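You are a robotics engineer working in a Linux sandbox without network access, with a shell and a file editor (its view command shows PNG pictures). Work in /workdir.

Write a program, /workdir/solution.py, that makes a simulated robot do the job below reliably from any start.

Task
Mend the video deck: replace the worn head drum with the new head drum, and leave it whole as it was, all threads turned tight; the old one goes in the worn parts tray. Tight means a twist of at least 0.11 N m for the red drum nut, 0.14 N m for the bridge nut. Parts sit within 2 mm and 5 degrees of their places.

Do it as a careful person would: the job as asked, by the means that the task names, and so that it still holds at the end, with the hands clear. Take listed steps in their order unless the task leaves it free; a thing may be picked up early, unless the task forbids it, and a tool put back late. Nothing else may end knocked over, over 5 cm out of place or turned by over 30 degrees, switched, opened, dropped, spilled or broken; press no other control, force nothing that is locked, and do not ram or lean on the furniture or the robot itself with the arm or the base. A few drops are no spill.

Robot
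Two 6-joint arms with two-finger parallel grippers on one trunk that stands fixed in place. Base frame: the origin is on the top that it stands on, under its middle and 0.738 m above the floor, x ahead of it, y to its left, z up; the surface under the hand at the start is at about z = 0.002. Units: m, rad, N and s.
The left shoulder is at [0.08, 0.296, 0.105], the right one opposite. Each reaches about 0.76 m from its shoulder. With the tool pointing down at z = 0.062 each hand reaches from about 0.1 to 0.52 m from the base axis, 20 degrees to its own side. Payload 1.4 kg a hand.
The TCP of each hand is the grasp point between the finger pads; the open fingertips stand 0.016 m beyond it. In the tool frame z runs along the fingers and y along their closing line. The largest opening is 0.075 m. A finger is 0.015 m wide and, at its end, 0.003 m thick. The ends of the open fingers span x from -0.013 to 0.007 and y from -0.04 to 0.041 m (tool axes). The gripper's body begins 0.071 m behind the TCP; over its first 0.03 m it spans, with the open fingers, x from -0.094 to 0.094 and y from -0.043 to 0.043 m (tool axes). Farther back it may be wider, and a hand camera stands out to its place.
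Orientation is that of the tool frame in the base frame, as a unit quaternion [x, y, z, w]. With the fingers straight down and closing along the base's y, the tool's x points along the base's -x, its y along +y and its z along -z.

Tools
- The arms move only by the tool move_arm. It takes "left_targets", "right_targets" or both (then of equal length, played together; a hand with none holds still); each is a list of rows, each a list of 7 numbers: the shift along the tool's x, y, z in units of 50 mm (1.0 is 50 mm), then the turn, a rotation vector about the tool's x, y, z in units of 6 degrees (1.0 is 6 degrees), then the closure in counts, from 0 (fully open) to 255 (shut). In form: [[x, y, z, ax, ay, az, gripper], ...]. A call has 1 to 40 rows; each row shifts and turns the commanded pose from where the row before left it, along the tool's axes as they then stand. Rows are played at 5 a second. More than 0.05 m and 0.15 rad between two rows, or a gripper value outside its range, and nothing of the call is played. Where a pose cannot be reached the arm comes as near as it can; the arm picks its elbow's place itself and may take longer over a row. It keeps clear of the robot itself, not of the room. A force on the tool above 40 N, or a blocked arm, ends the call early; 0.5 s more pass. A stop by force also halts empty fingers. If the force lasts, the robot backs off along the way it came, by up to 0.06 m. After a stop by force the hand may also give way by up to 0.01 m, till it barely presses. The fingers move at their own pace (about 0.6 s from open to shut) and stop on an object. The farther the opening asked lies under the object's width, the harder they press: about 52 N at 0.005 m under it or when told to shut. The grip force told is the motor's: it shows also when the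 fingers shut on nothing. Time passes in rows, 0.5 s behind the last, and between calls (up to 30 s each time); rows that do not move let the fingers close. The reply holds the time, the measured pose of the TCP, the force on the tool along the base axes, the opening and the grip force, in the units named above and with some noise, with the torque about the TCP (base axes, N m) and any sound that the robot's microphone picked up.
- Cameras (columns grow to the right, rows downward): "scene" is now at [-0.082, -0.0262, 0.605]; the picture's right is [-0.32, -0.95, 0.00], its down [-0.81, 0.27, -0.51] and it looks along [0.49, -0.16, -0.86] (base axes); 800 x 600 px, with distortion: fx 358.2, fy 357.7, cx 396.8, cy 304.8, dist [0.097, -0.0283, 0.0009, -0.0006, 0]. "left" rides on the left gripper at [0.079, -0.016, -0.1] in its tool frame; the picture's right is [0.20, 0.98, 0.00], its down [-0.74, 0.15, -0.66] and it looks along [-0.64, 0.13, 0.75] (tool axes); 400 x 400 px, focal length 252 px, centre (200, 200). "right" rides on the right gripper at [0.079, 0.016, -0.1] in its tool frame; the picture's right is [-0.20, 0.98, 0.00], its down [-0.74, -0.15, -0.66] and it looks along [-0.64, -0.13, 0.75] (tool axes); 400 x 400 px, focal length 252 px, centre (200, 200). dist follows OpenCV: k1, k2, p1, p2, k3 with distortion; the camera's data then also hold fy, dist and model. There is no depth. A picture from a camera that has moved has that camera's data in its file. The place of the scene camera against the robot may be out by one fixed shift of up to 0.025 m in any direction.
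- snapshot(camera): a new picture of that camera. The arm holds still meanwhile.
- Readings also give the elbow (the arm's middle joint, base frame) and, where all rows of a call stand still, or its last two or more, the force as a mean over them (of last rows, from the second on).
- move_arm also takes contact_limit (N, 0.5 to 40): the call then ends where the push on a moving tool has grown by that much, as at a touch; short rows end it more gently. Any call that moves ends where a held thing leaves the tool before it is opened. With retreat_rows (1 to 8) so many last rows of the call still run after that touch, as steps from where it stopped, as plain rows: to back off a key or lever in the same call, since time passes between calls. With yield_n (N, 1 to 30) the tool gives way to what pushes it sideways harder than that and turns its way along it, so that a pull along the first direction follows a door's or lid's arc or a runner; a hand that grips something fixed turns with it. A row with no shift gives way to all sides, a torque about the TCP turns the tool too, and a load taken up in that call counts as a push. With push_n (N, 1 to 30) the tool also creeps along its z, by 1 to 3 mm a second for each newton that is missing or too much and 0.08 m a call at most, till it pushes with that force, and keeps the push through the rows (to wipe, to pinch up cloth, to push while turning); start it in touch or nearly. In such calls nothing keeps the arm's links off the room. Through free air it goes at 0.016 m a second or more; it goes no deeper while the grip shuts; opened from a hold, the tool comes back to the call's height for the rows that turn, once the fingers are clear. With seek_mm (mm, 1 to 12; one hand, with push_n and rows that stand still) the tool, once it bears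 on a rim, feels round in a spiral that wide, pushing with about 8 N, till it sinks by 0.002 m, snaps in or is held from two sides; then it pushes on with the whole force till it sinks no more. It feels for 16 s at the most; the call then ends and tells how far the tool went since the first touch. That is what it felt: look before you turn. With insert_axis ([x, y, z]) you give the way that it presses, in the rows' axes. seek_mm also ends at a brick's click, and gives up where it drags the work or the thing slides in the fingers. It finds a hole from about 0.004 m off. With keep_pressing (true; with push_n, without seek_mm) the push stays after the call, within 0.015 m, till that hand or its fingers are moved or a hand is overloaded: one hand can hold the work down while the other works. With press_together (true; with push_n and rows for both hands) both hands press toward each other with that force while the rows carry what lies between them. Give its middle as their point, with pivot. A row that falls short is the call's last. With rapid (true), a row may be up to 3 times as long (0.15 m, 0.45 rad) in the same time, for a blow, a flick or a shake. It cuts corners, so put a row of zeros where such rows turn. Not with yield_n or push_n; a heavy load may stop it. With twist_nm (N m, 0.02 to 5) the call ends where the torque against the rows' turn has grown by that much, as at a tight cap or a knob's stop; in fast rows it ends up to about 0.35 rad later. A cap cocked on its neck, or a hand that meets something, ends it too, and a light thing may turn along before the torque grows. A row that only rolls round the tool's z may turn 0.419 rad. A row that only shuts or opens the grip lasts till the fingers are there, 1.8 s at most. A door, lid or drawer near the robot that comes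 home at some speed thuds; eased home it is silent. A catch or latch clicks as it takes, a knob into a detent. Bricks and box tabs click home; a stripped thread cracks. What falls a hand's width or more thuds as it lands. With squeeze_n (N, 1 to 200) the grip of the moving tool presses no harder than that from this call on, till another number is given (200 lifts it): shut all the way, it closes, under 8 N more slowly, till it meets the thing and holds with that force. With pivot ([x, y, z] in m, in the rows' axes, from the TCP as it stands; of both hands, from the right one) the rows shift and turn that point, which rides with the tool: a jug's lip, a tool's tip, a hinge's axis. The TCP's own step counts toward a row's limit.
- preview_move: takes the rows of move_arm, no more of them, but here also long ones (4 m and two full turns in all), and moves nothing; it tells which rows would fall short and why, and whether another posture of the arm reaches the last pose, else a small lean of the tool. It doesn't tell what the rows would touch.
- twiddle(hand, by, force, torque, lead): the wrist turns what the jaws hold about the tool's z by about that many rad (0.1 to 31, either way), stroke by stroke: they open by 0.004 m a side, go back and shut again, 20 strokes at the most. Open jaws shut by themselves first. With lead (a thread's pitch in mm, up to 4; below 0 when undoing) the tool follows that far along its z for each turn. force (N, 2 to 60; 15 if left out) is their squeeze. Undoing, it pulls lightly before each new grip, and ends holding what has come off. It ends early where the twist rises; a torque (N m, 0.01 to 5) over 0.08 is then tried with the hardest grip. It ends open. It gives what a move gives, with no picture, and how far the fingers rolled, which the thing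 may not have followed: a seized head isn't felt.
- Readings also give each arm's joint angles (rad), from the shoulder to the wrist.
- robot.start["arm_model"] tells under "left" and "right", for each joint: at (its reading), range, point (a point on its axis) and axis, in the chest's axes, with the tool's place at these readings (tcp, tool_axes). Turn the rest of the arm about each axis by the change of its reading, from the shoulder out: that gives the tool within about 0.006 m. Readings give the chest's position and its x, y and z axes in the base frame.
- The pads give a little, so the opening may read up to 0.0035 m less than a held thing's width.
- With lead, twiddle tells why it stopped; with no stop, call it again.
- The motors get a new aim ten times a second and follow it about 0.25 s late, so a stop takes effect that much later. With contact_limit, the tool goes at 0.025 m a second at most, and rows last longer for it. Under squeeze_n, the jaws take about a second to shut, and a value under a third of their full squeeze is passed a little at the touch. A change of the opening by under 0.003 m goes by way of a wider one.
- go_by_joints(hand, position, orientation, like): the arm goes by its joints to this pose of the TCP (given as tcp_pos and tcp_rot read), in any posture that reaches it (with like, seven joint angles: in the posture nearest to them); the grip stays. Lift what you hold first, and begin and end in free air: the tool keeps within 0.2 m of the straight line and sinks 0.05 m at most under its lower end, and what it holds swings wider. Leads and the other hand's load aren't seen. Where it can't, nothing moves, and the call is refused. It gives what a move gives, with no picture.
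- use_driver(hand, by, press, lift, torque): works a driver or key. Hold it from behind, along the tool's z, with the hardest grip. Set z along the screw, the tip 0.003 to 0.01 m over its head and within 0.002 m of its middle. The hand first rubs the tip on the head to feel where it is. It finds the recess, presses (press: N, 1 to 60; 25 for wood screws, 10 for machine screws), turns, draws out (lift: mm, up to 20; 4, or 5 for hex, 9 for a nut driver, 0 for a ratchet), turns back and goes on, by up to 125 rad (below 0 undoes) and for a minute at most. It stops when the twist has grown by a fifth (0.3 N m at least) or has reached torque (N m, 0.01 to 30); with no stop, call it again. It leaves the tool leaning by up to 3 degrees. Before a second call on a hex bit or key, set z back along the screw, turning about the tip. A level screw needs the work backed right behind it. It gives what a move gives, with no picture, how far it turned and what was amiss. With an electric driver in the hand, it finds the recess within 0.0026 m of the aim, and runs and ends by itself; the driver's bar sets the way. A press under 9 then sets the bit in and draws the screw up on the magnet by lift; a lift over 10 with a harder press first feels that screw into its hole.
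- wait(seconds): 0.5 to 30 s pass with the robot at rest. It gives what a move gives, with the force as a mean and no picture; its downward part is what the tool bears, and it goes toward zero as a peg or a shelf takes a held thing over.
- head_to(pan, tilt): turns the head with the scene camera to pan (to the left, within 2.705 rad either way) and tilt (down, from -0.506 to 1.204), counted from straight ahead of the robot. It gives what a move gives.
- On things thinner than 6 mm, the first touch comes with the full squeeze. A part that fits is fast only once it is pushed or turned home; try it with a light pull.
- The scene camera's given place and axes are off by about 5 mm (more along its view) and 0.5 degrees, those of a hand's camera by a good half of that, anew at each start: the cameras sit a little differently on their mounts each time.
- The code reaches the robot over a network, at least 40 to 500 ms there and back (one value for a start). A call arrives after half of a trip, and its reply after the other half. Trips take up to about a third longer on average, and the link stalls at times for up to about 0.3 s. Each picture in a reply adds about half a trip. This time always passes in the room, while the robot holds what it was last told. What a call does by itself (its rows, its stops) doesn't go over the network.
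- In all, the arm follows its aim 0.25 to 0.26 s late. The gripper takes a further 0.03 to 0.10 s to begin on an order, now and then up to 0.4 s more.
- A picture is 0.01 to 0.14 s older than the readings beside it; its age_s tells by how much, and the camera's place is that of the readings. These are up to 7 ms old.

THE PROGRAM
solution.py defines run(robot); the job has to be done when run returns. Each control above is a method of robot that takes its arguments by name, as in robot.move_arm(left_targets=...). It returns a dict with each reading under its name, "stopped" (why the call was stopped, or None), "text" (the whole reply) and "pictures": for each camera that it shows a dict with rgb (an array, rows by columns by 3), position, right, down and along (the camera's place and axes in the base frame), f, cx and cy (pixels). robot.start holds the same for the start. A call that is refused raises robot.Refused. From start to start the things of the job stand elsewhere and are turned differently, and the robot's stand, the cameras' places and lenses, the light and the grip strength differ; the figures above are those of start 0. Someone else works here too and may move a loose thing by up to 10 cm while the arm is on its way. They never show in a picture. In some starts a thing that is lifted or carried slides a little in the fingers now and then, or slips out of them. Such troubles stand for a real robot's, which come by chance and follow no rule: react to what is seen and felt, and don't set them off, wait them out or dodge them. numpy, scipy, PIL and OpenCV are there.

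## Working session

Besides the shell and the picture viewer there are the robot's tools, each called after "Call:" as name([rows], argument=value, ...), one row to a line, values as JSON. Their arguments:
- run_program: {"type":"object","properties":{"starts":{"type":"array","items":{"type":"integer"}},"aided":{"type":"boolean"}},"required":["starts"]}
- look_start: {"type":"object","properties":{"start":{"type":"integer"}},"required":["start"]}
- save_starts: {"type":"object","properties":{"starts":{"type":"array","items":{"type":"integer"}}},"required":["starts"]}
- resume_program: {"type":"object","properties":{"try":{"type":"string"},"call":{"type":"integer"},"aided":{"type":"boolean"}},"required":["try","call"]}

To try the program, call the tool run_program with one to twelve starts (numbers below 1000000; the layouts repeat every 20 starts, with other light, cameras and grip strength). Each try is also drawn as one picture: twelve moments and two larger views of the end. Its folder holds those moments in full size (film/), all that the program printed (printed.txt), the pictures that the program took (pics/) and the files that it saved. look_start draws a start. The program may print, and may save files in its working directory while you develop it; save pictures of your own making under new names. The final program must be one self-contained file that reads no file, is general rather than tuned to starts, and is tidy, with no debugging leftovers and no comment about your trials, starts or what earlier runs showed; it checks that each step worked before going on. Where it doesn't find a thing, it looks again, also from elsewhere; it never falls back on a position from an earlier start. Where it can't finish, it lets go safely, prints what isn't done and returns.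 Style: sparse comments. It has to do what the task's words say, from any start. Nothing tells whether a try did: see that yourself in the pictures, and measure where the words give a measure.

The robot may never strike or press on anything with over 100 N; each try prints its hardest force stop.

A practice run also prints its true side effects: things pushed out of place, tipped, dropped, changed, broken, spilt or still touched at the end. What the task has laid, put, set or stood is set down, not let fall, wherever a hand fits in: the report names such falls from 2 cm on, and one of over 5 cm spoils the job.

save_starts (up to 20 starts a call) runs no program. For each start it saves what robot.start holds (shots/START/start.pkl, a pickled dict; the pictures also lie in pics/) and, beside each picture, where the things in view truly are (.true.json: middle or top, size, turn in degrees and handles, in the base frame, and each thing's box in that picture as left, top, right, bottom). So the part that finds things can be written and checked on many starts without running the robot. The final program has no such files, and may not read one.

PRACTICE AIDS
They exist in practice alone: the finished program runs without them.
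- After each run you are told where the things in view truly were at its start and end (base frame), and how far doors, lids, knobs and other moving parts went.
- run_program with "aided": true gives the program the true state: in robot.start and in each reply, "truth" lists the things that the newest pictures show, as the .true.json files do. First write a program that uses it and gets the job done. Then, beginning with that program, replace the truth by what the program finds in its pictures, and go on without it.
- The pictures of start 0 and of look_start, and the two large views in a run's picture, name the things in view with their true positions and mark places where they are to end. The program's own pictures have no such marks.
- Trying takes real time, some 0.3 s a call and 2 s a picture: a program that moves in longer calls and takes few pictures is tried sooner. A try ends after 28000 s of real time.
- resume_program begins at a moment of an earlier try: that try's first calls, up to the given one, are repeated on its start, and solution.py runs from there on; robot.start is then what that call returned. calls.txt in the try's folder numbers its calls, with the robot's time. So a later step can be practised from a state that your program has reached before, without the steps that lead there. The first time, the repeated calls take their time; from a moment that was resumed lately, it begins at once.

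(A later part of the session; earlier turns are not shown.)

```bash
cd /workdir && cat src/a_vision.py
```

```text
"""Swap the head drum of a video deck, using the right arm.

Lengths are in mm and poses are 4x4 matrices in the base frame. Things are found
by fitting edge models to pictures. The deck also serves as the gauge against
which the readings of the soft arm are corrected.
"""
import copy
from collections import namedtuple
from functools import partial

import cv2
import numpy as np
from scipy.spatial.transform import Rotation

UP = np.array([0.0, 0.0, 1.0])
ARM_AXIS = np.array([60.0, -300.0, 0.0])
PINCH = np.array([-3.0, 0.0, 9.0])  # the point between the pads, in the tool frame
SAFE_HEIGHT = 155
PITCH = 0.8
THREAD_LENGTH = 5.0
SQUEEZE = 35


class Mishap(Exception):
    """A step went wrong in a way that another go may put right."""


# ---------------------------------------------------------------- geometry

def frame(turn=np.eye(3), place=(0, 0, 0)):
    pose = np.eye(4)
    pose[:3, :3], pose[:3, 3] = turn, place
    return pose


def rot(vector):
    return cv2.Rodrigues(np.array(vector, float))[0]


def rz(degrees):
    return rot(UP * np.radians(degrees))


def rotvec(turn):
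    return Rotation.from_matrix(turn).as_rotvec()


def inv(pose):
    return frame(pose[:3, :3].T, -pose[:3, :3].T @ pose[:3, 3])


def apply(pose, points):
    return np.asarray(points) @ pose[:3, :3].T + pose[:3, 3]


def unit(vectors):
    return vectors / np.maximum(np.linalg.norm(vectors, axis=-1, keepdims=True), 1e-9)


def shift(pose, by):
    return frame(pose[:3, :3], pose[:3, 3] + by)


def about(point, vector):
    turn = rot(vector)
    return frame(turn, point - turn @ point)


def twist(x):
    return frame(rot(x[3:]), x[:3])


def untwist(pose):
    return np.r_[pose[:3, 3], rotvec(pose[:3, :3])]


def wrap(degrees):
    return (degrees + 180) % 360 - 180


def heading(pose):
    return np.degrees(np.arctan2(-pose[0, 1], pose[1, 1]))


def tilt(pose):
    return np.degrees(np.arccos(np.clip(pose[2, 2], -1, 1)))


def level(pose, height):
    return frame(rz(heading(pose)), [pose[0, 3], pose[1, 3], height])


def apart(a, b):
    return np.hypot(*(a[:2, 3] - b[:2, 3]))


def azimuth(points):
    offset = np.asarray(points) - ARM_AXIS
    return np.degrees(np.arctan2(offset[..., 1], offset[..., 0]))


def radius(points):
    return np.linalg.norm((np.asarray(points) - ARM_AXIS)[..., :2], axis=-1)


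def polar(degrees, distance, height):
    return ARM_AXIS + rz(degrees) @ [distance, 0, height]


def hand(point, yaw, lean=0):
    """Tool pose with the pinch at a point, the fingers leaning forward from straight down."""
    turn = rz(yaw) @ rot([0, np.radians(180 - lean), 0])
    return frame(turn, np.asarray(point, float) - turn @ PINCH)


def lattice(span, step):
    ticks = np.arange(-(span // step), span // step + 1) * step
    return np.array([(x, y, 0.0) for x in ticks for y in ticks])


# ---------------------------------------------------------------- edge models

# A tint weighs the step in red, green and blue from outside an edge to inside it.
DARK, LIGHT, ANY = (-1 / 3,) * 3, (1 / 3,) * 3, (0, 0, 0)
YELLOW, WARM, RED, ORANGE = (0.5, 0.5, -1), (0.7, 0, -0.7), (1, -0.5, -0.5), (0.7, -0.7, 0)
GREEN, NOT_GREEN, RUST = (-0.5, 1, -0.5), (0.5, -1, 0.5), (0.3, -0.5, -0.6)

Edges = namedtuple('Edges', 'points along outward tints')
Fit = namedtuple('Fit', 'pose share cov merit', defaults=(None, 0))


class Solid:
    """A cylinder (size: radius) or box (size: half sides). Without a tint it only hides."""

    def __init__(self, x, y, low, high, size, tint=None, count=12, turn=np.eye(3), rim=False):
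        self.pose = frame(turn, (x, y, 0))
        self.low, self.high, self.size = low, high, np.array(size, float)
        self.tint, self.count, self.rim = tint, count, rim
        self.opaque = high - low > 1.5

    def ring(self):
        if self.size.ndim == 0:
            angles = np.arange(self.count) * 2 * np.pi / self.count
            outward = np.c_[np.cos(angles), np.sin(angles), 0 * angles]
            return outward * self.size, outward
        points, outward = [], []
        for axis, count in enumerate(np.broadcast_to(self.count, 2)):
            for normal in np.eye(3)[1 - axis] * [[-1], [1]]:
                steps = (np.arange(count) + 0.5) / count * 2 - 1
                points += [normal + step * np.eye(3)[axis] for step in steps]
                outward += [normal] * count
        return np.array(points) * [*self.size, 0], np.array(outward)

    def flanks(self, eye):
        if self.size.ndim == 0:
            opening = np.arccos(min(self.size / (np.hypot(*eye[:2]) + 1e-6), 1))
            angles = np.arctan2(eye[1], eye[0]) + np.array([-opening, opening])
            outward = np.c_[np.cos(angles), np.sin(angles), 0 * angles][:2 if opening > 0.6 else 0]
            return outward * self.size, outward
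        outward = np.array([[1, 1, 0], [1, -1, 0], [-1, 1, 0], [-1, -1, 0.0]])
        corners = outward * [*self.size, 0]
        facing = (eye - corners) * outward > 0
        seen = facing[:, 0] != facing[:, 1]
        return corners[seen], outward[seen]

    def edges(self, eye):
        """The outline as seen from eye; from above with rim, the whole upper rim in place of the foot."""
        eye = apply(inv(self.pose), eye)
        points, outward = self.ring()
        near = ((eye - points) * outward).sum(1) > 0
        near &= not (self.rim and eye[2] > self.high)
        found = []
        for height, way in (self.high, 1), (self.low, -1):
            rows = near != (way * (eye[2] - height) > 0)
            found.append((points[rows] + UP * height, outward[rows] @ rz(-90), outward[rows] + UP * way * self.opaque))
        if self.high - self.low > 4:
            points, outward = self.flanks(eye)
            for height in np.linspace(self.low, self.high, 9)[1::2]:
                found.append((points + UP * height, 0 * points + UP, outward))
        points, along, outward = map(np.vstack, zip(*found))
        back = self.pose[:3, :3].T
        return Edges(apply(self.pose, points), along @ back, outward @ back, 0 * points + self.tint)

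    def hides(self, eye, points, pad=0.7):
        eye = apply(inv(self.pose), eye)
        points = apply(inv(self.pose), points)
        rays = points - eye
        rays[np.abs(rays) < 1e-9] = 1e-9
        spans = [np.array([[self.low - eye[2]], [self.high + pad - eye[2]]]) / rays[:, 2]]
        sides = np.array([[-1], [1]])
        if self.size.ndim == 0:
            a, b = (rays[:, :2] ** 2).sum(1), rays[:, :2] @ eye[:2]
            c = eye[:2] @ eye[:2] - (self.size + pad) ** 2
            spans.append((sides * np.sqrt(np.maximum(b * b - a * c, 0)) - b) / a)
        else:
            spans += [(sides * (self.size[k] + pad) - eye[k]) / rays[:, k] for k in (0, 1)]
        enter, leave = np.min(spans, 1).max(0), np.max(spans, 1).min(0)
        ahead = enter < 1 - (3 * pad + 0.5) / np.linalg.norm(rays, axis=1)
        over, under = np.minimum(points[:, 2], eye[2]) - self.high, self.low - np.maximum(points[:, 2], eye[2])
        return (enter < leave) & (leave > 0) & ahead & (np.maximum(over, under) < -0.1)

    def gap(self, points):
        """Distance of points from the solid, taken as reaching down to the table."""
        local = apply(inv(self.pose), points)
        if self.size.ndim == 0:
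            beside = np.linalg.norm(local[..., :2], axis=-1) - self.size
        else:
            beside = (np.abs(local[..., :2]) - self.size).max(-1)
        return np.maximum(beside, local[..., 2] - self.high)

    def hull(self):
        points = self.ring()[0]
        return apply(self.pose, np.vstack([points + UP * self.low, points + UP * self.high]))

    def placed(self, pose, tinted):
        other = copy.copy(self)
        other.pose = level(pose, 0) @ self.pose
        other.low, other.high = self.low + pose[2, 3], self.high + pose[2, 3]
        other.tint = self.tint if tinted else None
        return other


class Strand:
    """A straight edge of something dark."""
    opaque, tint = False, DARK

    def __init__(self, start, end, outward, count):
        points = np.linspace(start, end, 2 * count + 1)[1::2]
        self.line = Edges(points, *(0 * points + row for row in (unit(end - start), outward, DARK)))

    def edges(self, eye):
        return self.line


def pick_rows(edges, rows):
    return Edges(*(column[rows] for column in edges))


def outline(model, eye):
    found = [(piece, piece.edges(eye)) for piece in model if piece.tint is not None]
    edges = Edges(*map(np.vstack, zip(*(edges for _, edges in found))))
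    hidden = np.zeros(len(edges.points), bool)
    for solid in model:
        if solid.opaque:
            own = np.concatenate([[piece is solid] * len(e.points) for piece, e in found])
            hidden |= solid.hides(eye, edges.points) & ~own
    return pick_rows(edges, ~hidden)


def deck_model():
    model = [Solid(0, 0, 25.5, 25.5, (120, 90), WARM, (30, 22)),
             Solid(-74, 71.5, 28, 28, (26, 11.5), WARM, (12, 6)),
             Solid(102, -8, 26.8, 46.3, 7.8, DARK, 20),
             Solid(0, 25, 22, 44, 33), Solid(0, 25, 44, 84, 3),
             Solid(-100, 12, 22, 40, (6, 6)), Solid(95, 68, 22, 44, (14, 12))]
    for side in (-1, 1):
        model += [Solid(50 * side, -56, 26.7, 31.2, 18.9, DARK, 36), Solid(50 * side, -56, 27, 44, 8),
                  Solid(43.1 * side, 2.8, 26.5, 26.5, (25.15, 3.4), DARK, (12, 2), rz(82 * side)),
                  Solid(64 * side, 25, 22, 91, 7.5), Solid(64 * side, 25, 91, 111, 2.5)]
        model += [Solid(104 * side, y, 27.5, 28.5, 2.3, LIGHT, 8) for y in (-74, 74)]
    for x, y in (40, -22), (-40, -22), (-88, -8), (92, -22):
        model += [Solid(x, y, 28.5, 30, 4.6, YELLOW), Solid(x, y, 27, 45, 2.5)]
    return model


def bridge_model():
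    return [Solid(0, 0, 3.4, 12.3, (76.9, 15), GREEN, (30, 7)),
            Solid(0, 0, 12.6, 12.6, (30.2, 4.2), ORANGE, (15, 2)),
            Solid(-64, 0, 12.3, 12.3, 3.2, DARK), Solid(64, 0, 12.3, 12.3, 3.2, DARK)]


def bore(low, high, size, count=16):
    return [Solid(0, 0, height, height, size, DARK, count) for height in (low, high)]


def bridge_nut_model():
    return [Solid(0, 0, 4.2, 14, 10.9, WARM, 32), Solid(0, 0, 0, 4.2, 6.4, ANY, 20), *bore(0, 14, 2.7, 12)]


def drum_nut_model():
    return [Solid(0, 0, 5.1, 14, 12, RED, 32), Solid(0, 0, 0, 5.1, 6.9, ANY, 20), *bore(0, 14, 3.2, 12)]


def rotor_model():
    magnets = [Solid(*(rz(angle) @ [15.7, 0, 0])[:2], 10.2, 10.2, 3.3, WARM, 8) for angle in range(0, 360, 40)]
    return [Solid(0, 0, 0.9, 10, 21, ANY, 48), *bore(0.9, 10, 3.2), *magnets]


def drum_model():
    return [Solid(0, 0, 0, 11.5, 31.1, ANY, 40, rim=True), Solid(0, 0, 12, 21.9, 13.9, ANY, 28, rim=True),
            Solid(0, 0, 12.65, 12.65, 24, GREEN, 48), Solid(0, 0, 12.65, 12.65, 16.9, NOT_GREEN, 32),
            *bore(0, 22.5, 3.2)]


def tray_model():
    return [Solid(0, 0, 0, 30, (65, 65), YELLOW, 20), Solid(0, 0, 30, 30, (60, 60), DARK, 12)]


def tray_walls():
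    return [Solid(*(rz(way) @ [62.5, 0, 0])[:2], 0, 30, (2.5, 65), turn=rz(way)) for way in range(0, 360, 90)]


def leaflet_model():
    """The leaning board, from the middle of its foot, and its printed part."""
    model = [Solid(0, 0, 0, 0, (210, 152), LIGHT, 20), Solid(0, 0, 0, 0, (195, 137))]
    for solid in model:
        solid.pose = frame(rot([1.05, 0, 0])) @ frame(place=(0, 152, 0))
    return model


def finger_corners(opening):
    """Each finger's outline in the tool frame, from its outer root round the tip to its inner root."""
    left = [(5.7, -22.6, -48.4), (5.1, -7.5, -11.3), (5.1, -2.5, 15.7),
            (3.4, -0.4, 16.8), (-7.9, 0.0, 14.8), (-42.9, -2.0, -24.6)]
    right = [(4.5, 23.1, -49.1), (4.3, 7.6, -11.4), (4.1, 2.7, 16.7),
             (4.1, 0.0, 15.3), (-8.2, -0.6, 12.0), (-43.2, 1.4, -24.3)]
    spread = np.array([0, opening / 2, 0])
    return left - spread, right + spread


def finger_model(opening):
    model = []
    for corners, side in zip(finger_corners(opening), (-1, 1)):
        outward = [(0, side, 0)] * 2 + [UP] + [(0, -side, 0)] * 2
        model += map(Strand, corners, corners[1:], outward, (16, 16, 2, 6, 24))
    return model


# ---------------------------------------------------------------- pictures

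class View:
    """A picture without distortion, its camera's pose and the mask of what is not hidden in it."""

    def __init__(self, picture):
        image = picture['rgb']
        self.focal, self.middle = picture['f'], np.array([picture['cx'], picture['cy']]) - 0.5
        if 'dist' in picture:
            lens, plain = (np.array([[self.focal, 0, self.middle[0]], [0, fy, self.middle[1]], [0, 0, 1]])
                           for fy in (picture['fy'], self.focal))
            image = cv2.undistort(image, lens, np.array(picture['dist'], float), None, plain)
        axes = Rotation.from_matrix(np.c_[picture['right'], picture['down'], picture['along']])
        self.pose = frame(axes.as_matrix(), np.array(picture['position']) * 1000)
        self.image = image.astype(np.float32)
        self.free = np.pad(np.ones(np.subtract(image.shape[:2], 6), bool), 3)
        self.slopes = None

    def pixels(self, points):
        local = (points - self.pose[:3, 3]) @ self.pose[:3, :3]
        return self.middle + self.focal * local[..., :2] / np.maximum(local[..., 2:], 1.0)

    def sample(self, layer, pixels):
        index = np.rint(pixels).astype(int)
        return layer[index[..., 1].clip(0, layer.shape[0] - 1), index[..., 0].clip(0, layer.shape[1] - 1)]

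    def shows(self, points):
        return self.sample(self.free, self.pixels(points))

    def cover(self, polygon):
        mask = cv2.fillPoly(np.zeros(self.free.shape, np.uint8), [np.rint(polygon).astype(np.int32)], 1)
        self.free &= cv2.dilate(mask, cv2.getStructuringElement(cv2.MORPH_ELLIPSE, (7, 7))) == 0
        self.slopes = None

    def cover_thing(self, model, pose):
        points = apply(pose, np.vstack([solid.hull() for solid in model]))
        points = points[apply(inv(self.pose), points)[:, 2] > 10]
        if len(points):
            self.cover(cv2.convexHull(self.pixels(points).astype(np.float32)))

    def contrast(self):
        """Relative slope of each colour along the columns and the rows."""
        if self.slopes is None:
            smooth = cv2.GaussianBlur(self.image, (0, 0), 1.5)
            brightness = cv2.GaussianBlur(self.image, (0, 0), 3) + 12
            slopes = [cv2.Sobel(smooth, -1, *order, ksize=1) / brightness for order in ((1, 0), (0, 1))]
            self.slopes = -1.5 * np.concatenate(slopes, 2) * self.free[..., None]
        return self.slopes

    def project(self, model, pose):
        """The model's visible edges with their pixels and outward normals."""
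        edges = outline(model, apply(inv(pose), self.pose[:3, 3]))
        pixels = self.pixels(apply(pose, edges.points))
        along, outward = (self.pixels(apply(pose, edges.points + 0.1 * way)) - pixels
                          for way in (edges.along, edges.outward))
        normals = unit(along)[:, ::-1] * [-1, 1]
        return edges, pixels, normals * np.sign((outward * normals).sum(1, keepdims=True))

    def probe(self, pixels, normals, tints, reach):
        """Offset and strength of the likeliest edge along each normal."""
        offsets = np.arange(-reach - 3, reach + 3.1, 0.5)
        lines = pixels[:, None] + offsets[:, None] * normals[:, None]
        aside = normals[:, None, ::-1] * [-0.8, 0.8]
        profile = np.mean([cv2.remap(self.image, (lines + k * aside).astype(np.float32), None, cv2.INTER_LINEAR,
                                     borderMode=cv2.BORDER_REPLICATE) for k in (-1, 0, 1)], 0)
        profile = cv2.GaussianBlur(profile, (5, 1), 1.0)
        steps, offsets = profile[:, :-4] - profile[:, 4:], offsets[2:-2]
        brightness = cv2.blur(profile, (13, 1))[:, 2:-2] + 12
        relative, untinted = steps / brightness, ~tints.any(1, keepdims=True)
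        answer = np.where(untinted, 0.6 * np.linalg.norm(relative, axis=2), (relative * tints[:, None]).sum(2))
        peaks = (answer >= np.roll(answer, 1, 1)) & (answer > np.roll(answer, -1, 1)) & (np.abs(offsets) <= reach)
        rows, last = np.arange(len(pixels)), len(offsets) - 2
        best = np.argmax(peaks * answer * np.exp(-0.85 * (offsets / reach) ** 2), 1).clip(1, last)
        tints = np.where(untinted, 0.6 * unit(relative[rows, best]), tints)
        answer = (steps * (tints / brightness[rows, best])[:, None]).sum(2)
        around = np.array([[-1], [0], [1]])
        for _ in range(2):
            best = (best + np.argmax(answer[rows, best + around], 0) - 1).clip(1, last)
        a, b, c = answer[rows, best + around]
        found = offsets[best] + 0.25 * np.clip((a - c) / np.minimum(a - 2 * b + c, -1e-6), -1, 1)
        return found, b * (np.abs(found) <= reach)

    def track(self, model, prior, spread, reaches=(6, 4, 2, 2), centre=(0, 0, 0)):
        """Fit a model near a prior pose. spread is the prior's deviation in mm and rad about centre."""
        info, x, pivot = np.diag(1 / np.square(spread)), np.zeros(6), frame(place=centre)

        def pose(x):
            return prior @ pivot @ twist(x) @ inv(pivot)

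        for reach in reaches:
            edges, pixels, normals = self.project(model, pose(x))
            seen = self.sample(self.free, pixels)
            if seen.sum() < 12:
                return Fit(prior, 0.0)
            edges, pixels, normals = pick_rows(edges, seen), pixels[seen], normals[seen]
            offsets, strengths = self.probe(pixels, normals, edges.tints, reach)
            goals, trust = (pixels * normals).sum(1) + offsets, np.clip((strengths - 0.04) / 0.15, 0, 1)

            def miss(x):
                return goals - (self.pixels(apply(pose(x), edges.points)) * normals).sum(1)

            for _ in range(4):
                error = miss(x)
                slope = np.array([(error - miss(x + d)) / d.sum() for d in np.diag([0.01] * 3 + [1e-4] * 3)])
                weighted = slope * trust / (1 + (4 * error / reach) ** 2) ** 2 / (reach / 2) ** 2
                normal = weighted @ slope.T + info
                x = x + np.linalg.solve(normal, weighted @ error - info @ x)
        agreeing = ((np.abs(error) < 1) & (trust > 0.3)).sum()
        count = max(seen.sum(), 0.35 * len(seen))
        return Fit(pose(x), agreeing / count, np.linalg.inv(normal), max(0, agreeing - 0.4 * count))

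    def best_fit(self, model, starts, spread, reaches=(6, 4, 2, 2)):
        return max((self.track(model, start, spread, reaches) for start in starts), key=lambda fit: fit.share)

    def scores(self, model, pose, slides):
        """How well the model fits when slid by each of slides. Tinted edges count alone, if there are any."""
        edges, _, normals = self.project(model, pose)
        tinted = edges.tints.any(1)
        rows = np.flatnonzero(tinted | ~tinted.any())
        rows = rows[::len(rows) // 150 + 1]
        slopes = self.sample(self.contrast(), self.pixels(apply(pose, edges.points[rows]) + slides[:, None]))
        if tinted.any():
            weights = (normals[rows, :, None] * edges.tints[rows, None]).reshape(-1, 6).astype(np.float32)
            steps = np.einsum('spc,pc->sp', slopes, weights)
        else:
            steps = slopes[..., :3] * normals[rows, :1] + slopes[..., 3:] * normals[rows, 1:]
            steps = 0.6 * np.linalg.norm(steps, axis=2) - 0.03
        return np.clip(steps / 0.12, -0.3, 1).mean(1)

    def match(self, model, around, span, turns=(0,)):
        """Score and pose where the model fits best when slid and turned over the table."""
        slides = lattice(span, 2 * np.linalg.norm(around[:3, 3] - self.pose[:3, 3]) / self.focal)
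        best = (0.0, around)
        for turn in turns:
            pose = around @ frame(rz(turn))
            scores = self.scores(model, pose, slides)
            if scores.max() > best[0]:
                best = (scores.max(), shift(pose, slides[scores.argmax()]))
        return best

    def search(self, model, height, turns, places):
        """Matches in tiles round the given places, the best first."""
        found = [self.match(model, frame(place=[*place[:2], height]), 52, turns) for place in places
                 if self.shows(place + lattice(50, 50)).any()]
        return sorted(found, key=lambda match: -match[0])


def triangulate(views, view, model, pose):
    """Score and pose where, along one picture's line of sight, all the pictures agree best."""
    ray = view.pose[:3, 3] - pose[:3, 3]
    slides = np.outer(np.arange(4, 120, 2.5) - pose[2, 3], ray / ray[2])
    seen = np.array([other.shows(pose[:3, 3] + slides) for other in views])
    scores = (seen * [other.scores(model, pose, slides) for other in views]).sum(0) / (seen.sum(0) + 1)
    return scores.max(), shift(pose, slides[scores.argmax()])


def fuse(views, model, pose, centre, spin):
    """Fit a model in each picture and join the fits, which need not agree exactly."""
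    pivot, leeway = frame(place=centre), np.diag([1.5 ** 2] * 3 + [0.02 ** 2] * 3)
    for side, angle, reaches in (4, 0.2, (5, 3)), (4, 0.2, (3, 2)), (1.5, 0.04, (3, 2)):
        fits = [view.track(model, pose, [side] * 3 + [angle] * 2 + [spin], reaches, centre) for view in views]
        fits = sorted((fit for fit in fits if fit.share > 0.2), key=lambda fit: -fit.share)
        if not fits:
            return Fit(pose, 0.0)
        weights = [fit.share ** 2 * np.linalg.inv(fit.cov + leeway) for fit in fits]
        pulls = [weight @ untwist(inv(pose @ pivot) @ fit.pose @ pivot) for weight, fit in zip(weights, fits)]
        pose = pose @ pivot @ twist(np.linalg.solve(sum(weights), sum(pulls))) @ inv(pivot)
    return Fit(pose, sum(fit.share for fit in fits[:3]) / 3, None, sum(fit.merit for fit in fits))
```

```bash
cd /workdir && cat src/b_arm.py src/dev.py
```

```text
# ---------------------------------------------------------------- the arm

class Chain:
    """The right arm's joints as the robot describes them."""

    def __init__(self, start):
        model, chest = start['arm_model']['right'], np.array(start['chest position'])
        self.joints = [k for k, (low, high) in enumerate(model['range']) if high > low]
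        self.points = (np.array(model['point'])[self.joints] + chest) * 1000
        self.axes = unit(np.array(model['axis'])[self.joints])
        self.angles = np.array(model['at'])[self.joints]
        self.low, self.high = np.array(model['range'])[self.joints].T
        tool_axes = Rotation.from_matrix(np.array(model['tool_axes']).T).as_matrix()
        self.tool = frame(tool_axes, (np.array(model['tcp']) + chest) * 1000)

    def forward(self, angles):
        pose, axes, points = np.eye(4), [], []
        for axis, point, change in zip(self.axes, self.points, angles - self.angles):
            axes.append(pose[:3, :3] @ axis)
            points.append(apply(pose, point))
            pose = pose @ about(point, axis * change)
        return pose @ self.tool, np.array(axes), np.array(points)

    def solve(self, pose):
        """Least margin to a joint limit (below 0: out of reach), and the joints' axes and points."""
        angles, bearing = self.angles.copy(), azimuth(pose[:3, 3])
        angles[[0, 5]] = np.radians([bearing, wrap(bearing - heading(pose))])
        for _ in range(20):
            tool, axes, points = self.forward(angles)
            error = np.r_[(pose[:3, 3] - tool[:3, 3]) / 300, rotvec(pose[:3, :3] @ tool[:3, :3].T)]
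            if np.abs(error).max() < 1e-4:
                return min(*(angles - self.low), *(self.high - angles), angles[2] - 0.56), axes, points
            slope = np.c_[np.cross(axes, tool[:3, 3] - points) / 300, axes]
            step = np.linalg.solve(slope @ slope.T + 1e-4 * np.eye(6), slope @ error)
            angles += step * min(1, 0.5 / np.abs(step).max())
            angles[2] = max(angles[2], 0.2)
        return -1, axes, points


class Gauge:
    """Kalman filter over 6 joint offsets, 2 sags, the hand's mounting and the deck's x, y, z and yaw."""
    SPREAD = np.array([.015, .015, .02, .035, .035, .035, .003, .003, 2, 2, 2, .01, .01, .01, 15, 15, .7, .1])
    DRIFT = np.r_[np.zeros(14), 0.1, 0.1, 0, 0.0005]
    CENTRE = np.array([0, 0, 50.0])

    def __init__(self, start):
        self.chain = Chain(start)
        self.state, self.cov = np.zeros(18), np.diag(self.SPREAD ** 2)
        self.state[7:10] = 0.004, 2, -0.7

    def bend(self, read, axes, points, state):
        offsets = state[:6].copy()
        places = np.array([points[1:3].mean(0), points[2:4].mean(0), points[4], apply(read, -90 * UP)])
        weights = np.outer([1.2, 0.9, 0.4, 0.8], -0.0098 * UP)
        for joint, usual in (1, 5), (2, 4):
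            load = np.cross(places - points[joint], weights)[joint - 1:].sum(0) @ axes[joint]
            offsets[joint] += state[5 + joint] * (load - usual)
        error = np.eye(4)
        for axis, point, offset in zip(axes, points, offsets):
            error = error @ about(point, axis * offset)
        return error @ read @ twist(state[8:14])

    def true(self, read):
        return self.bend(read, *self.chain.solve(read)[1:], self.state)

    def aim(self, pose, rounds=3):
        """What must be commanded for the tool to be truly at pose."""
        read = pose
        for _ in range(rounds):
            read = read @ inv(self.true(read)) @ pose
        return read

    def reaches(self, pose, margin=0.05):
        return self.chain.solve(self.aim(pose, 1))[0] > margin

    def deck(self, state=None):
        state = self.state if state is None else state
        return frame(rot(UP * state[17]), state[14:17])

    def place_deck(self, pose):
        for k, value in zip((14, 15, 17), (*pose[:2, 3], np.radians(heading(pose)))):
            self.cov[k] = self.cov[:, k] = 0
            self.state[k], self.cov[k, k] = value, self.SPREAD[k] ** 2

    def update(self, read, seen, cov):
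        """Take in the deck's pose as seen from the tool; say no if the deck must have moved."""
        axes, points = self.chain.solve(read)[1:]
        centre = frame(place=self.CENTRE)

        def miss(state):
            return untwist(inv(self.bend(read, axes, points, state) @ seen @ centre) @ self.deck(state) @ centre)

        noise = cov + np.diag([0.4 ** 2] * 3 + [0.003 ** 2] * 3)
        prior, state = self.cov + np.diag(self.DRIFT ** 2), self.state
        for _ in range(3):
            error = miss(state)
            slope = np.array([(miss(state + d) - error) / d.sum() for d in np.diag(self.SPREAD * 1e-3)]).T
            scatter = slope @ prior @ slope.T + noise
            gain = prior @ slope.T @ np.linalg.inv(scatter)
            news = error + slope @ (self.state - state)
            state = self.state - gain @ news
        if news @ np.linalg.solve(scatter, news) > 60:
            return False
        self.state, self.cov = state, prior - gain @ scatter @ gain.T
        return True


def blend(start, end, k):
    turn = rotvec(end[:3, :3] @ start[:3, :3].T)
    return frame(rot(turn * k) @ start[:3, :3], start[:3, 3] * (1 - k) + end[:3, 3] * k)


def between(start, end, step, angle):
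    way = untwist(inv(start) @ end)
    count = int(np.ceil(max(1, np.linalg.norm(way[:3]) / step, np.linalg.norm(way[3:]) / angle)))
    return [blend(start, end, k) for k in np.linspace(0, 1, count + 1)[1:]]


def swivel(pose, centre, degrees, rise=0, step=18):
    parts = np.linspace(0, 1, int(abs(degrees) / step) + 2)[1:]
    return [shift(about(centre, UP * np.radians(degrees * k)) @ pose, UP * rise * k) for k in parts]


def closure_for(opening):
    return round(255 * (1 - opening / 75))


class Arm:
    """Moves the right hand to true poses and takes its pictures."""

    def __init__(self, robot):
        self.robot, self.reading = robot, robot.start
        self.gauge = Gauge(robot.start)
        self.command, self.goal, self.trim = self.read, self.at, np.zeros(4)
        self.closure, self.squeeze, self.adrift = 0, SQUEEZE, False
        self.mount = self.camera = inv(self.read) @ View(robot.start['pictures']['right']).pose

    @property
    def read(self):
        turn = Rotation.from_quat(self.reading['right_tcp_rot']).as_matrix()
        return frame(turn, np.array(self.reading['right_tcp_pos']) * 1000)

    @property
    def at(self):
        return self.gauge.true(self.read)

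    @property
    def width(self):
        return self.reading['right_opening'] * 1000

    @property
    def torque(self):
        return self.reading['right_wrist_torque'][2]

    def call(self, name, **arguments):
        try:
            reply = getattr(self.robot, name)(**arguments)
        except self.robot.Refused as refusal:
            raise Mishap(f'the robot refused: {refusal}') from refusal
        if 'right_tcp_pos' in reply:
            self.reading = reply
        return reply

    def play(self, commands, closures=None, **options):
        closures = closures or [self.closure] * len(commands)
        for first in range(0, len(commands), 40):
            rows, command = [], self.command
            for target, closure in zip(commands[first:first + 40], closures[first:first + 40]):
                step = untwist(inv(command) @ target)
                step = np.r_[step[:3].round(1), step[3:].round(4)]  # as the robot rounds them
                command = command @ twist(step)
                rows.append([*(step[:3] / 50).tolist(), *np.degrees(step[3:] / 6).tolist(), closure])
            reply = self.call('move_arm', right_targets=rows, squeeze_n=self.squeeze, **options)
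            self.command, self.closure = command, rows[-1][-1]
            if reply['stopped'] or 'out of reach' in reply['text']:
                self.command, self.goal, self.adrift = self.read, self.at, True
                raise Mishap(f"the arm stopped: {reply['stopped'] or 'out of reach'}")

    def aim(self, pose):
        turn = about(apply(pose, PINCH), UP * np.radians(self.trim[3]))
        return shift(self.gauge.aim(turn @ pose), self.trim[:3])

    def within_reach(self, pose):
        """The pose, leant outward as far as the arm needs to get there."""
        point = apply(pose, PINCH)
        axis = rz(azimuth(point)) @ [0, -1, 0]
        for lean in range(0, 61, 2):
            leant = about(point, axis * np.radians(lean)) @ pose
            if self.gauge.reaches(leant, 0.04):
                return leant
        raise Mishap('a place is out of reach')

    def go(self, *poses, step=30):
        path = [self.command]
        for pose in map(self.within_reach, poses):
            path += between(path[-1], self.aim(pose), step, 0.12)
        self.goal = poses[-1]
        self.play(path[1:])

    def move(self, by, step=6):
        self.go(shift(self.goal, by), step=step)

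    def travel(self, pose):
        """Rise, swing round the arm's axis above everything and come down on pose."""
        bearings = [azimuth(end[:3, 3]) for end in (self.goal, pose)]
        swings = [about(ARM_AXIS, UP * np.radians(bearing)) for bearing in bearings]
        first, last = inv(swings[0]) @ self.goal, inv(swings[1]) @ pose
        for end in first, last:
            end[0, 3], end[2, 3] = min(end[0, 3], ARM_AXIS[0] + 500), max(end[2, 3], SAFE_HEIGHT)
        count = max(len(between(first, last, 25, 0.1)), int(abs(bearings[1] - bearings[0]) / 4) + 1)
        path = between(self.goal, swings[0] @ first, 27, 1)
        for k in np.linspace(0, 1, count + 1)[1:]:
            path.append(about(ARM_AXIS, UP * np.radians(np.interp(k, (0, 1), bearings))) @ blend(first, last, k))
        self.trim = np.zeros(4)
        self.go(*path, *between(path[-1], pose, 27, 1))

    def correct(self, gain=0.9):
        """Allow for the lag of the soft joints in the moves to come; return it in x, y, z and yaw."""
        at = self.at
        miss = np.r_[apply(self.goal, PINCH) - apply(at, PINCH), wrap(heading(self.goal) - heading(at))]
        self.trim = np.clip(self.trim + gain * miss, -10, 10)
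        return miss

    def settle(self):
        for _ in range(5):
            trim = self.trim
            if np.abs(self.correct() * [1, 1, 0.7, 1]).max() < 1:
                self.trim = trim
                break
            self.go(self.goal, step=4)

    def lift(self, height):
        self.trim[2] = 0
        self.move(height * UP, step=10)

    def sink(self, depth):
        """Go down in short steps; say whether something held the hand up within depth."""
        heights = [self.at[2, 3]]
        while heights[0] - heights[-1] < depth:
            self.move(-3.5 * UP)
            heights.append(self.at[2, 3])
            if len(heights) > 3 and heights[-3] - heights[-1] < 1.5:
                return True
        return False

    def ease(self):
        """Stop pressing."""
        self.go(shift(self.goal, UP * (self.at[2, 3] - self.goal[2, 3] - 1)), step=4)

    def jaws(self, opening):
        self.play([self.command], [closure_for(opening)])

    def regain(self):
        """After a stop the commanded pose is unknown, so give the robot a known one."""
        pose = self.read
        self.call('go_by_joints', hand='right', position=(pose[:3, 3] / 1000).tolist(),
                  orientation=Rotation.from_matrix(pose[:3, :3]).as_quat().tolist(),
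                  like=list(self.reading['right_joint angles']))
        self.command, self.goal, self.adrift = pose, self.gauge.true(pose), False

    def picture(self):
        view = View(self.call('snapshot', camera='right')['pictures']['right'])
        view.read = view.pose @ inv(self.mount)
        view.tool = self.gauge.true(view.read)
        view.pose = view.tool @ self.camera
        return view

    def look(self):
        view = self.picture()
        for corners in finger_corners(self.width):
            inner, outer = view.pixels(apply(view.tool, corners[[-1, 0]]))
            pixels = view.pixels(apply(view.tool, corners))
            view.cover(np.vstack([pixels, 3 * inner - 2 * pixels[-2], 3 * outer - 2 * pixels[1]]))
        view.free[305:] = False
        return view

    def place_camera(self):
        """Find the camera's true seat on the hand from the fingers in its picture."""
        view = self.picture()
        fit = view.track(finger_model(self.width), view.pose @ inv(self.mount), [3] * 3 + [0.007] * 3,
                         (12, 8, 5, 3, 2, 2), self.mount[:3, 3])
        if fit.share > 0.75:
            self.camera = inv(fit.pose) @ view.pose
        return fit.share > 0.75




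# ================================================================ practice-only tracing
import pickle, sys, time, traceback, functools
np.set_printoptions(precision=1, suppress=True, linewidth=200)
LOG = []; J = [None]; CALLS = [0]; DEPTH = [0]
def pp(T): return f'{T[:3,3]} {Rotation.from_matrix(T[:3,:3]).as_euler("xyz",degrees=True)}'
def say(*a): print(' ' * DEPTH[0] + ' '.join(map(str, a)))
_call = Arm.call
def call(self, name, **k):
    CALLS[0] += 1; r = _call(self, name, **k)
    for l in r['text'].split('\n'):
        if l and not l.startswith(('left_', 'right_', 'time_s', 'chest', 'head', 'right joints allow', 'taken')): say('>>', l[:260])
    if name == 'snapshot':
        j = J[0]; LOG.append(dict(call=CALLS[0], cam=k['camera'], pic=r['pictures'][k['camera']], state=self.gauge.state.copy(), mount=self.mount, camera=self.camera, width=self.width, held=j.held, carried=j.carried and j.carried.name, truth=r.get('truth'),
            things=[(t.pose, t.seated, t.fallen) for t in j.parts + [j.tray, j.leaflet]], where=[f.name for f in traceback.extract_stack() if f.name not in ('g', 'call')][-8:]))
        say(f'[pic {len(LOG)-1} call {CALLS[0]}]')
    return r
Arm.call = call
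_play = Arm.play
def play(self, commands, closures=None, **o):
    try: _play(self, commands, closures, **o)
    finally:
        r = self.reading; at = self.at; D = self.gauge.deck()
        say(f"c{CALLS[0]} t{r['time_s']} n{len(commands)} deck{apply(inv(D) @ at, PINCH)} h{heading(at):.1f} l{180-tilt(at):.1f} lag{self.read[:3,3]-self.command[:3,3]}{np.degrees(rotvec(self.read[:3,:3] @ self.command[:3,:3].T))} F{r['right_ft_force']} Mz{self.torque} w{self.width:.1f}")
Arm.play = play
def trace(cls, name, after=None):
    f = getattr(cls, name)
    @functools.wraps(f)
    def g(self, *a, **k):
        say(name, *[x.name for x in a if isinstance(x, Thing)], *[round(x, 1) for x in a if isinstance(x, (int, float))]) if not after else None
        DEPTH[0] += 1
        try: r = f(self, *a, **k)
        except Mishap as e:
            if not hasattr(e, 'said'): e.said = 1; say('!! MISHAP', e, 'call', CALLS[0])
            raise
        finally: DEPTH[0] -= 1
        if after: say(name, after(self, r, *a, **k))
        return r
    setattr(cls, name, g)
for n in 'find_deck locate pick set_down park close_in unscrew draw_off steer_down insert tighten check_seated recover map_table overview hunt survey find_leaflet set_aside'.split(): trace(Job, n)
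SH = []
_track = View.track
def track(self, *a, **k):
    f = _track(self, *a, **k); SH.append(round(f.share, 2)); return f
View.track = track
def shares():
    s = list(map(float, SH[-9:])); SH.clear(); return s
trace(Job, 'watch_deck', lambda j, r, v, part=None, model=None: f'{shares()} deck {j.deck[:3,3]} {heading(j.deck):.2f} res {(r @ part.seat)[:3,3]-(j.deck @ part.seat)[:3,3] if part else ""} {heading(r)-heading(j.deck):.2f}')
trace(Job, 'sight', lambda j, r, v, t, g: f'{t.name} {r} {shares()} guess {g[:3,3]} -> {pp(t.pose) if r else ""}')
trace(Job, 'sight_seated', lambda j, r, p, *a: f'{p.name} {shares()} h {r[1]:.2f} {pp(inv(j.deck @ p.seat) @ r[0])}')
trace(Job, 'check_grip', lambda j, r, v: f'{r} {shares()} {pp(j.held)}')
trace(Job, 'carry', lambda j, r, p, pose: f'{p.name} {shares()} {pp(j.held)}')
trace(Job, 'plan', lambda j, r, p: f'{p.name} {p.bearing:.0f} {p.swing} {p.lean}')
trace(Job, 'choose_spot', lambda j, r, p: pp(r))
trace(Job, 'choose_grasp', lambda j, r, p: f'{r[0]} {pp(r[1] @ r[2])}')
trace(Job, 'candidates', lambda j, r, v, t, pl: f'{t.name} {[p[:3,3] for p in r]}')
trace(Job, 'tumbled', lambda j, r, p, v, pl, s: f'{p.name} span {s} ' + ' | '.join(f'{apply(f.pose, p.middle)} t{tilt(f.pose):.0f} s{f.share:.2f} m{f.merit:.0f}' for f in r[:4]))
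trace(Job, 'comes_away', lambda j, r: r)
trace(Job, 'goes_on', lambda j, r, p, a: f'{p.name} {r} aside {a}')
trace(Arm, 'correct', lambda a, r, *g: f'miss {r} trim {a.trim}')
trace(Arm, 'place_camera', lambda a, r: f'{r} {shares()} {a.camera[:3,3]}')
_update = Gauge.update
def update(self, *a):
    r = _update(self, *a)
    if not r: say('!! gauge update rejected')
    return r
Gauge.update = update
def keep(job, k):
    robot = job.arm.robot; job.arm.robot = None
    pickle.dump((dict(vars(job), arm=None, nuts=None, covers=None, parts=None, carried=None, bridge=None, drum_nut=None, rotor=None, worn=None, new=None, tray=None, leaflet=None),
                 {a: b for a, b in vars(job.arm).items() if a != 'gauge'}, {a: b for a, b in vars(job.arm.gauge).items() if a != 'chain'}, vars(job.arm.gauge.chain),
                 [{a: b for a, b in vars(t).items() if a not in ('model', 'turns', 'hold', 'opening', 'bulk', 'body')} for t in job.parts + [job.tray, job.leaflet]], CALLS[0]), open(f'step{k}.pkl', 'wb'))
    job.arm.robot = robot
def revive(robot, path):
    d, arm, gauge, chain, things, CALLS[0] = pickle.load(open(path, 'rb'))
    init = Arm.__init__; Arm.__init__ = lambda s, r: None; job = Job(robot); Arm.__init__ = init
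    vars(job).update({a: b for a, b in d.items() if b is not None}); vars(job.arm).update(arm); job.arm.robot = robot
    job.arm.gauge = Gauge.__new__(Gauge); vars(job.arm.gauge).update(gauge); job.arm.gauge.chain = Chain.__new__(Chain); vars(job.arm.gauge.chain).update(chain)
    for t, v in zip(job.parts + [job.tray, job.leaflet], things): vars(t).update(v)
    return job
def run(robot):
    real = sys.stdout; sys.stdout = open('out.txt', 'w', buffering=1); t0 = time.time()
    try:
        job = J[0] = revive(robot, f'/workdir/runs/{RESUME[0]}/step{RESUME[1]}.pkl') if RESUME else Job(robot)
        for k, (name, step) in enumerate(job.steps()):
            if RESUME and k < RESUME[1] or k in SKIP: continue
            if k >= LAST: break
            print(f'=== STEP {k} {name} call {CALLS[0]} t {job.arm.reading["time_s"]} real {time.time()-t0:.0f}'); keep(job, k)
            mishap = job.attempt(step, TRIES)
            if mishap:
                print('=== GAVE UP', mishap); print('GAVE UP in', name, mishap, file=real); break
        else: print('all steps done', file=real)
        if 'extra' in globals(): extra(job)
        print(f'=== END call {CALLS[0]} t {job.arm.reading["time_s"]} real {time.time()-t0:.0f}')
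    except Exception:
        traceback.print_exc(file=sys.stdout); print(traceback.format_exc()[-400:], file=real)
    finally:
        pickle.dump(LOG, open('log.pkl', 'wb')); sys.stdout.flush()
        print('mishaps:', [l.strip()[10:] for l in open('out.txt') if 'MISHAP' in l], file=real); sys.stdout = real
```

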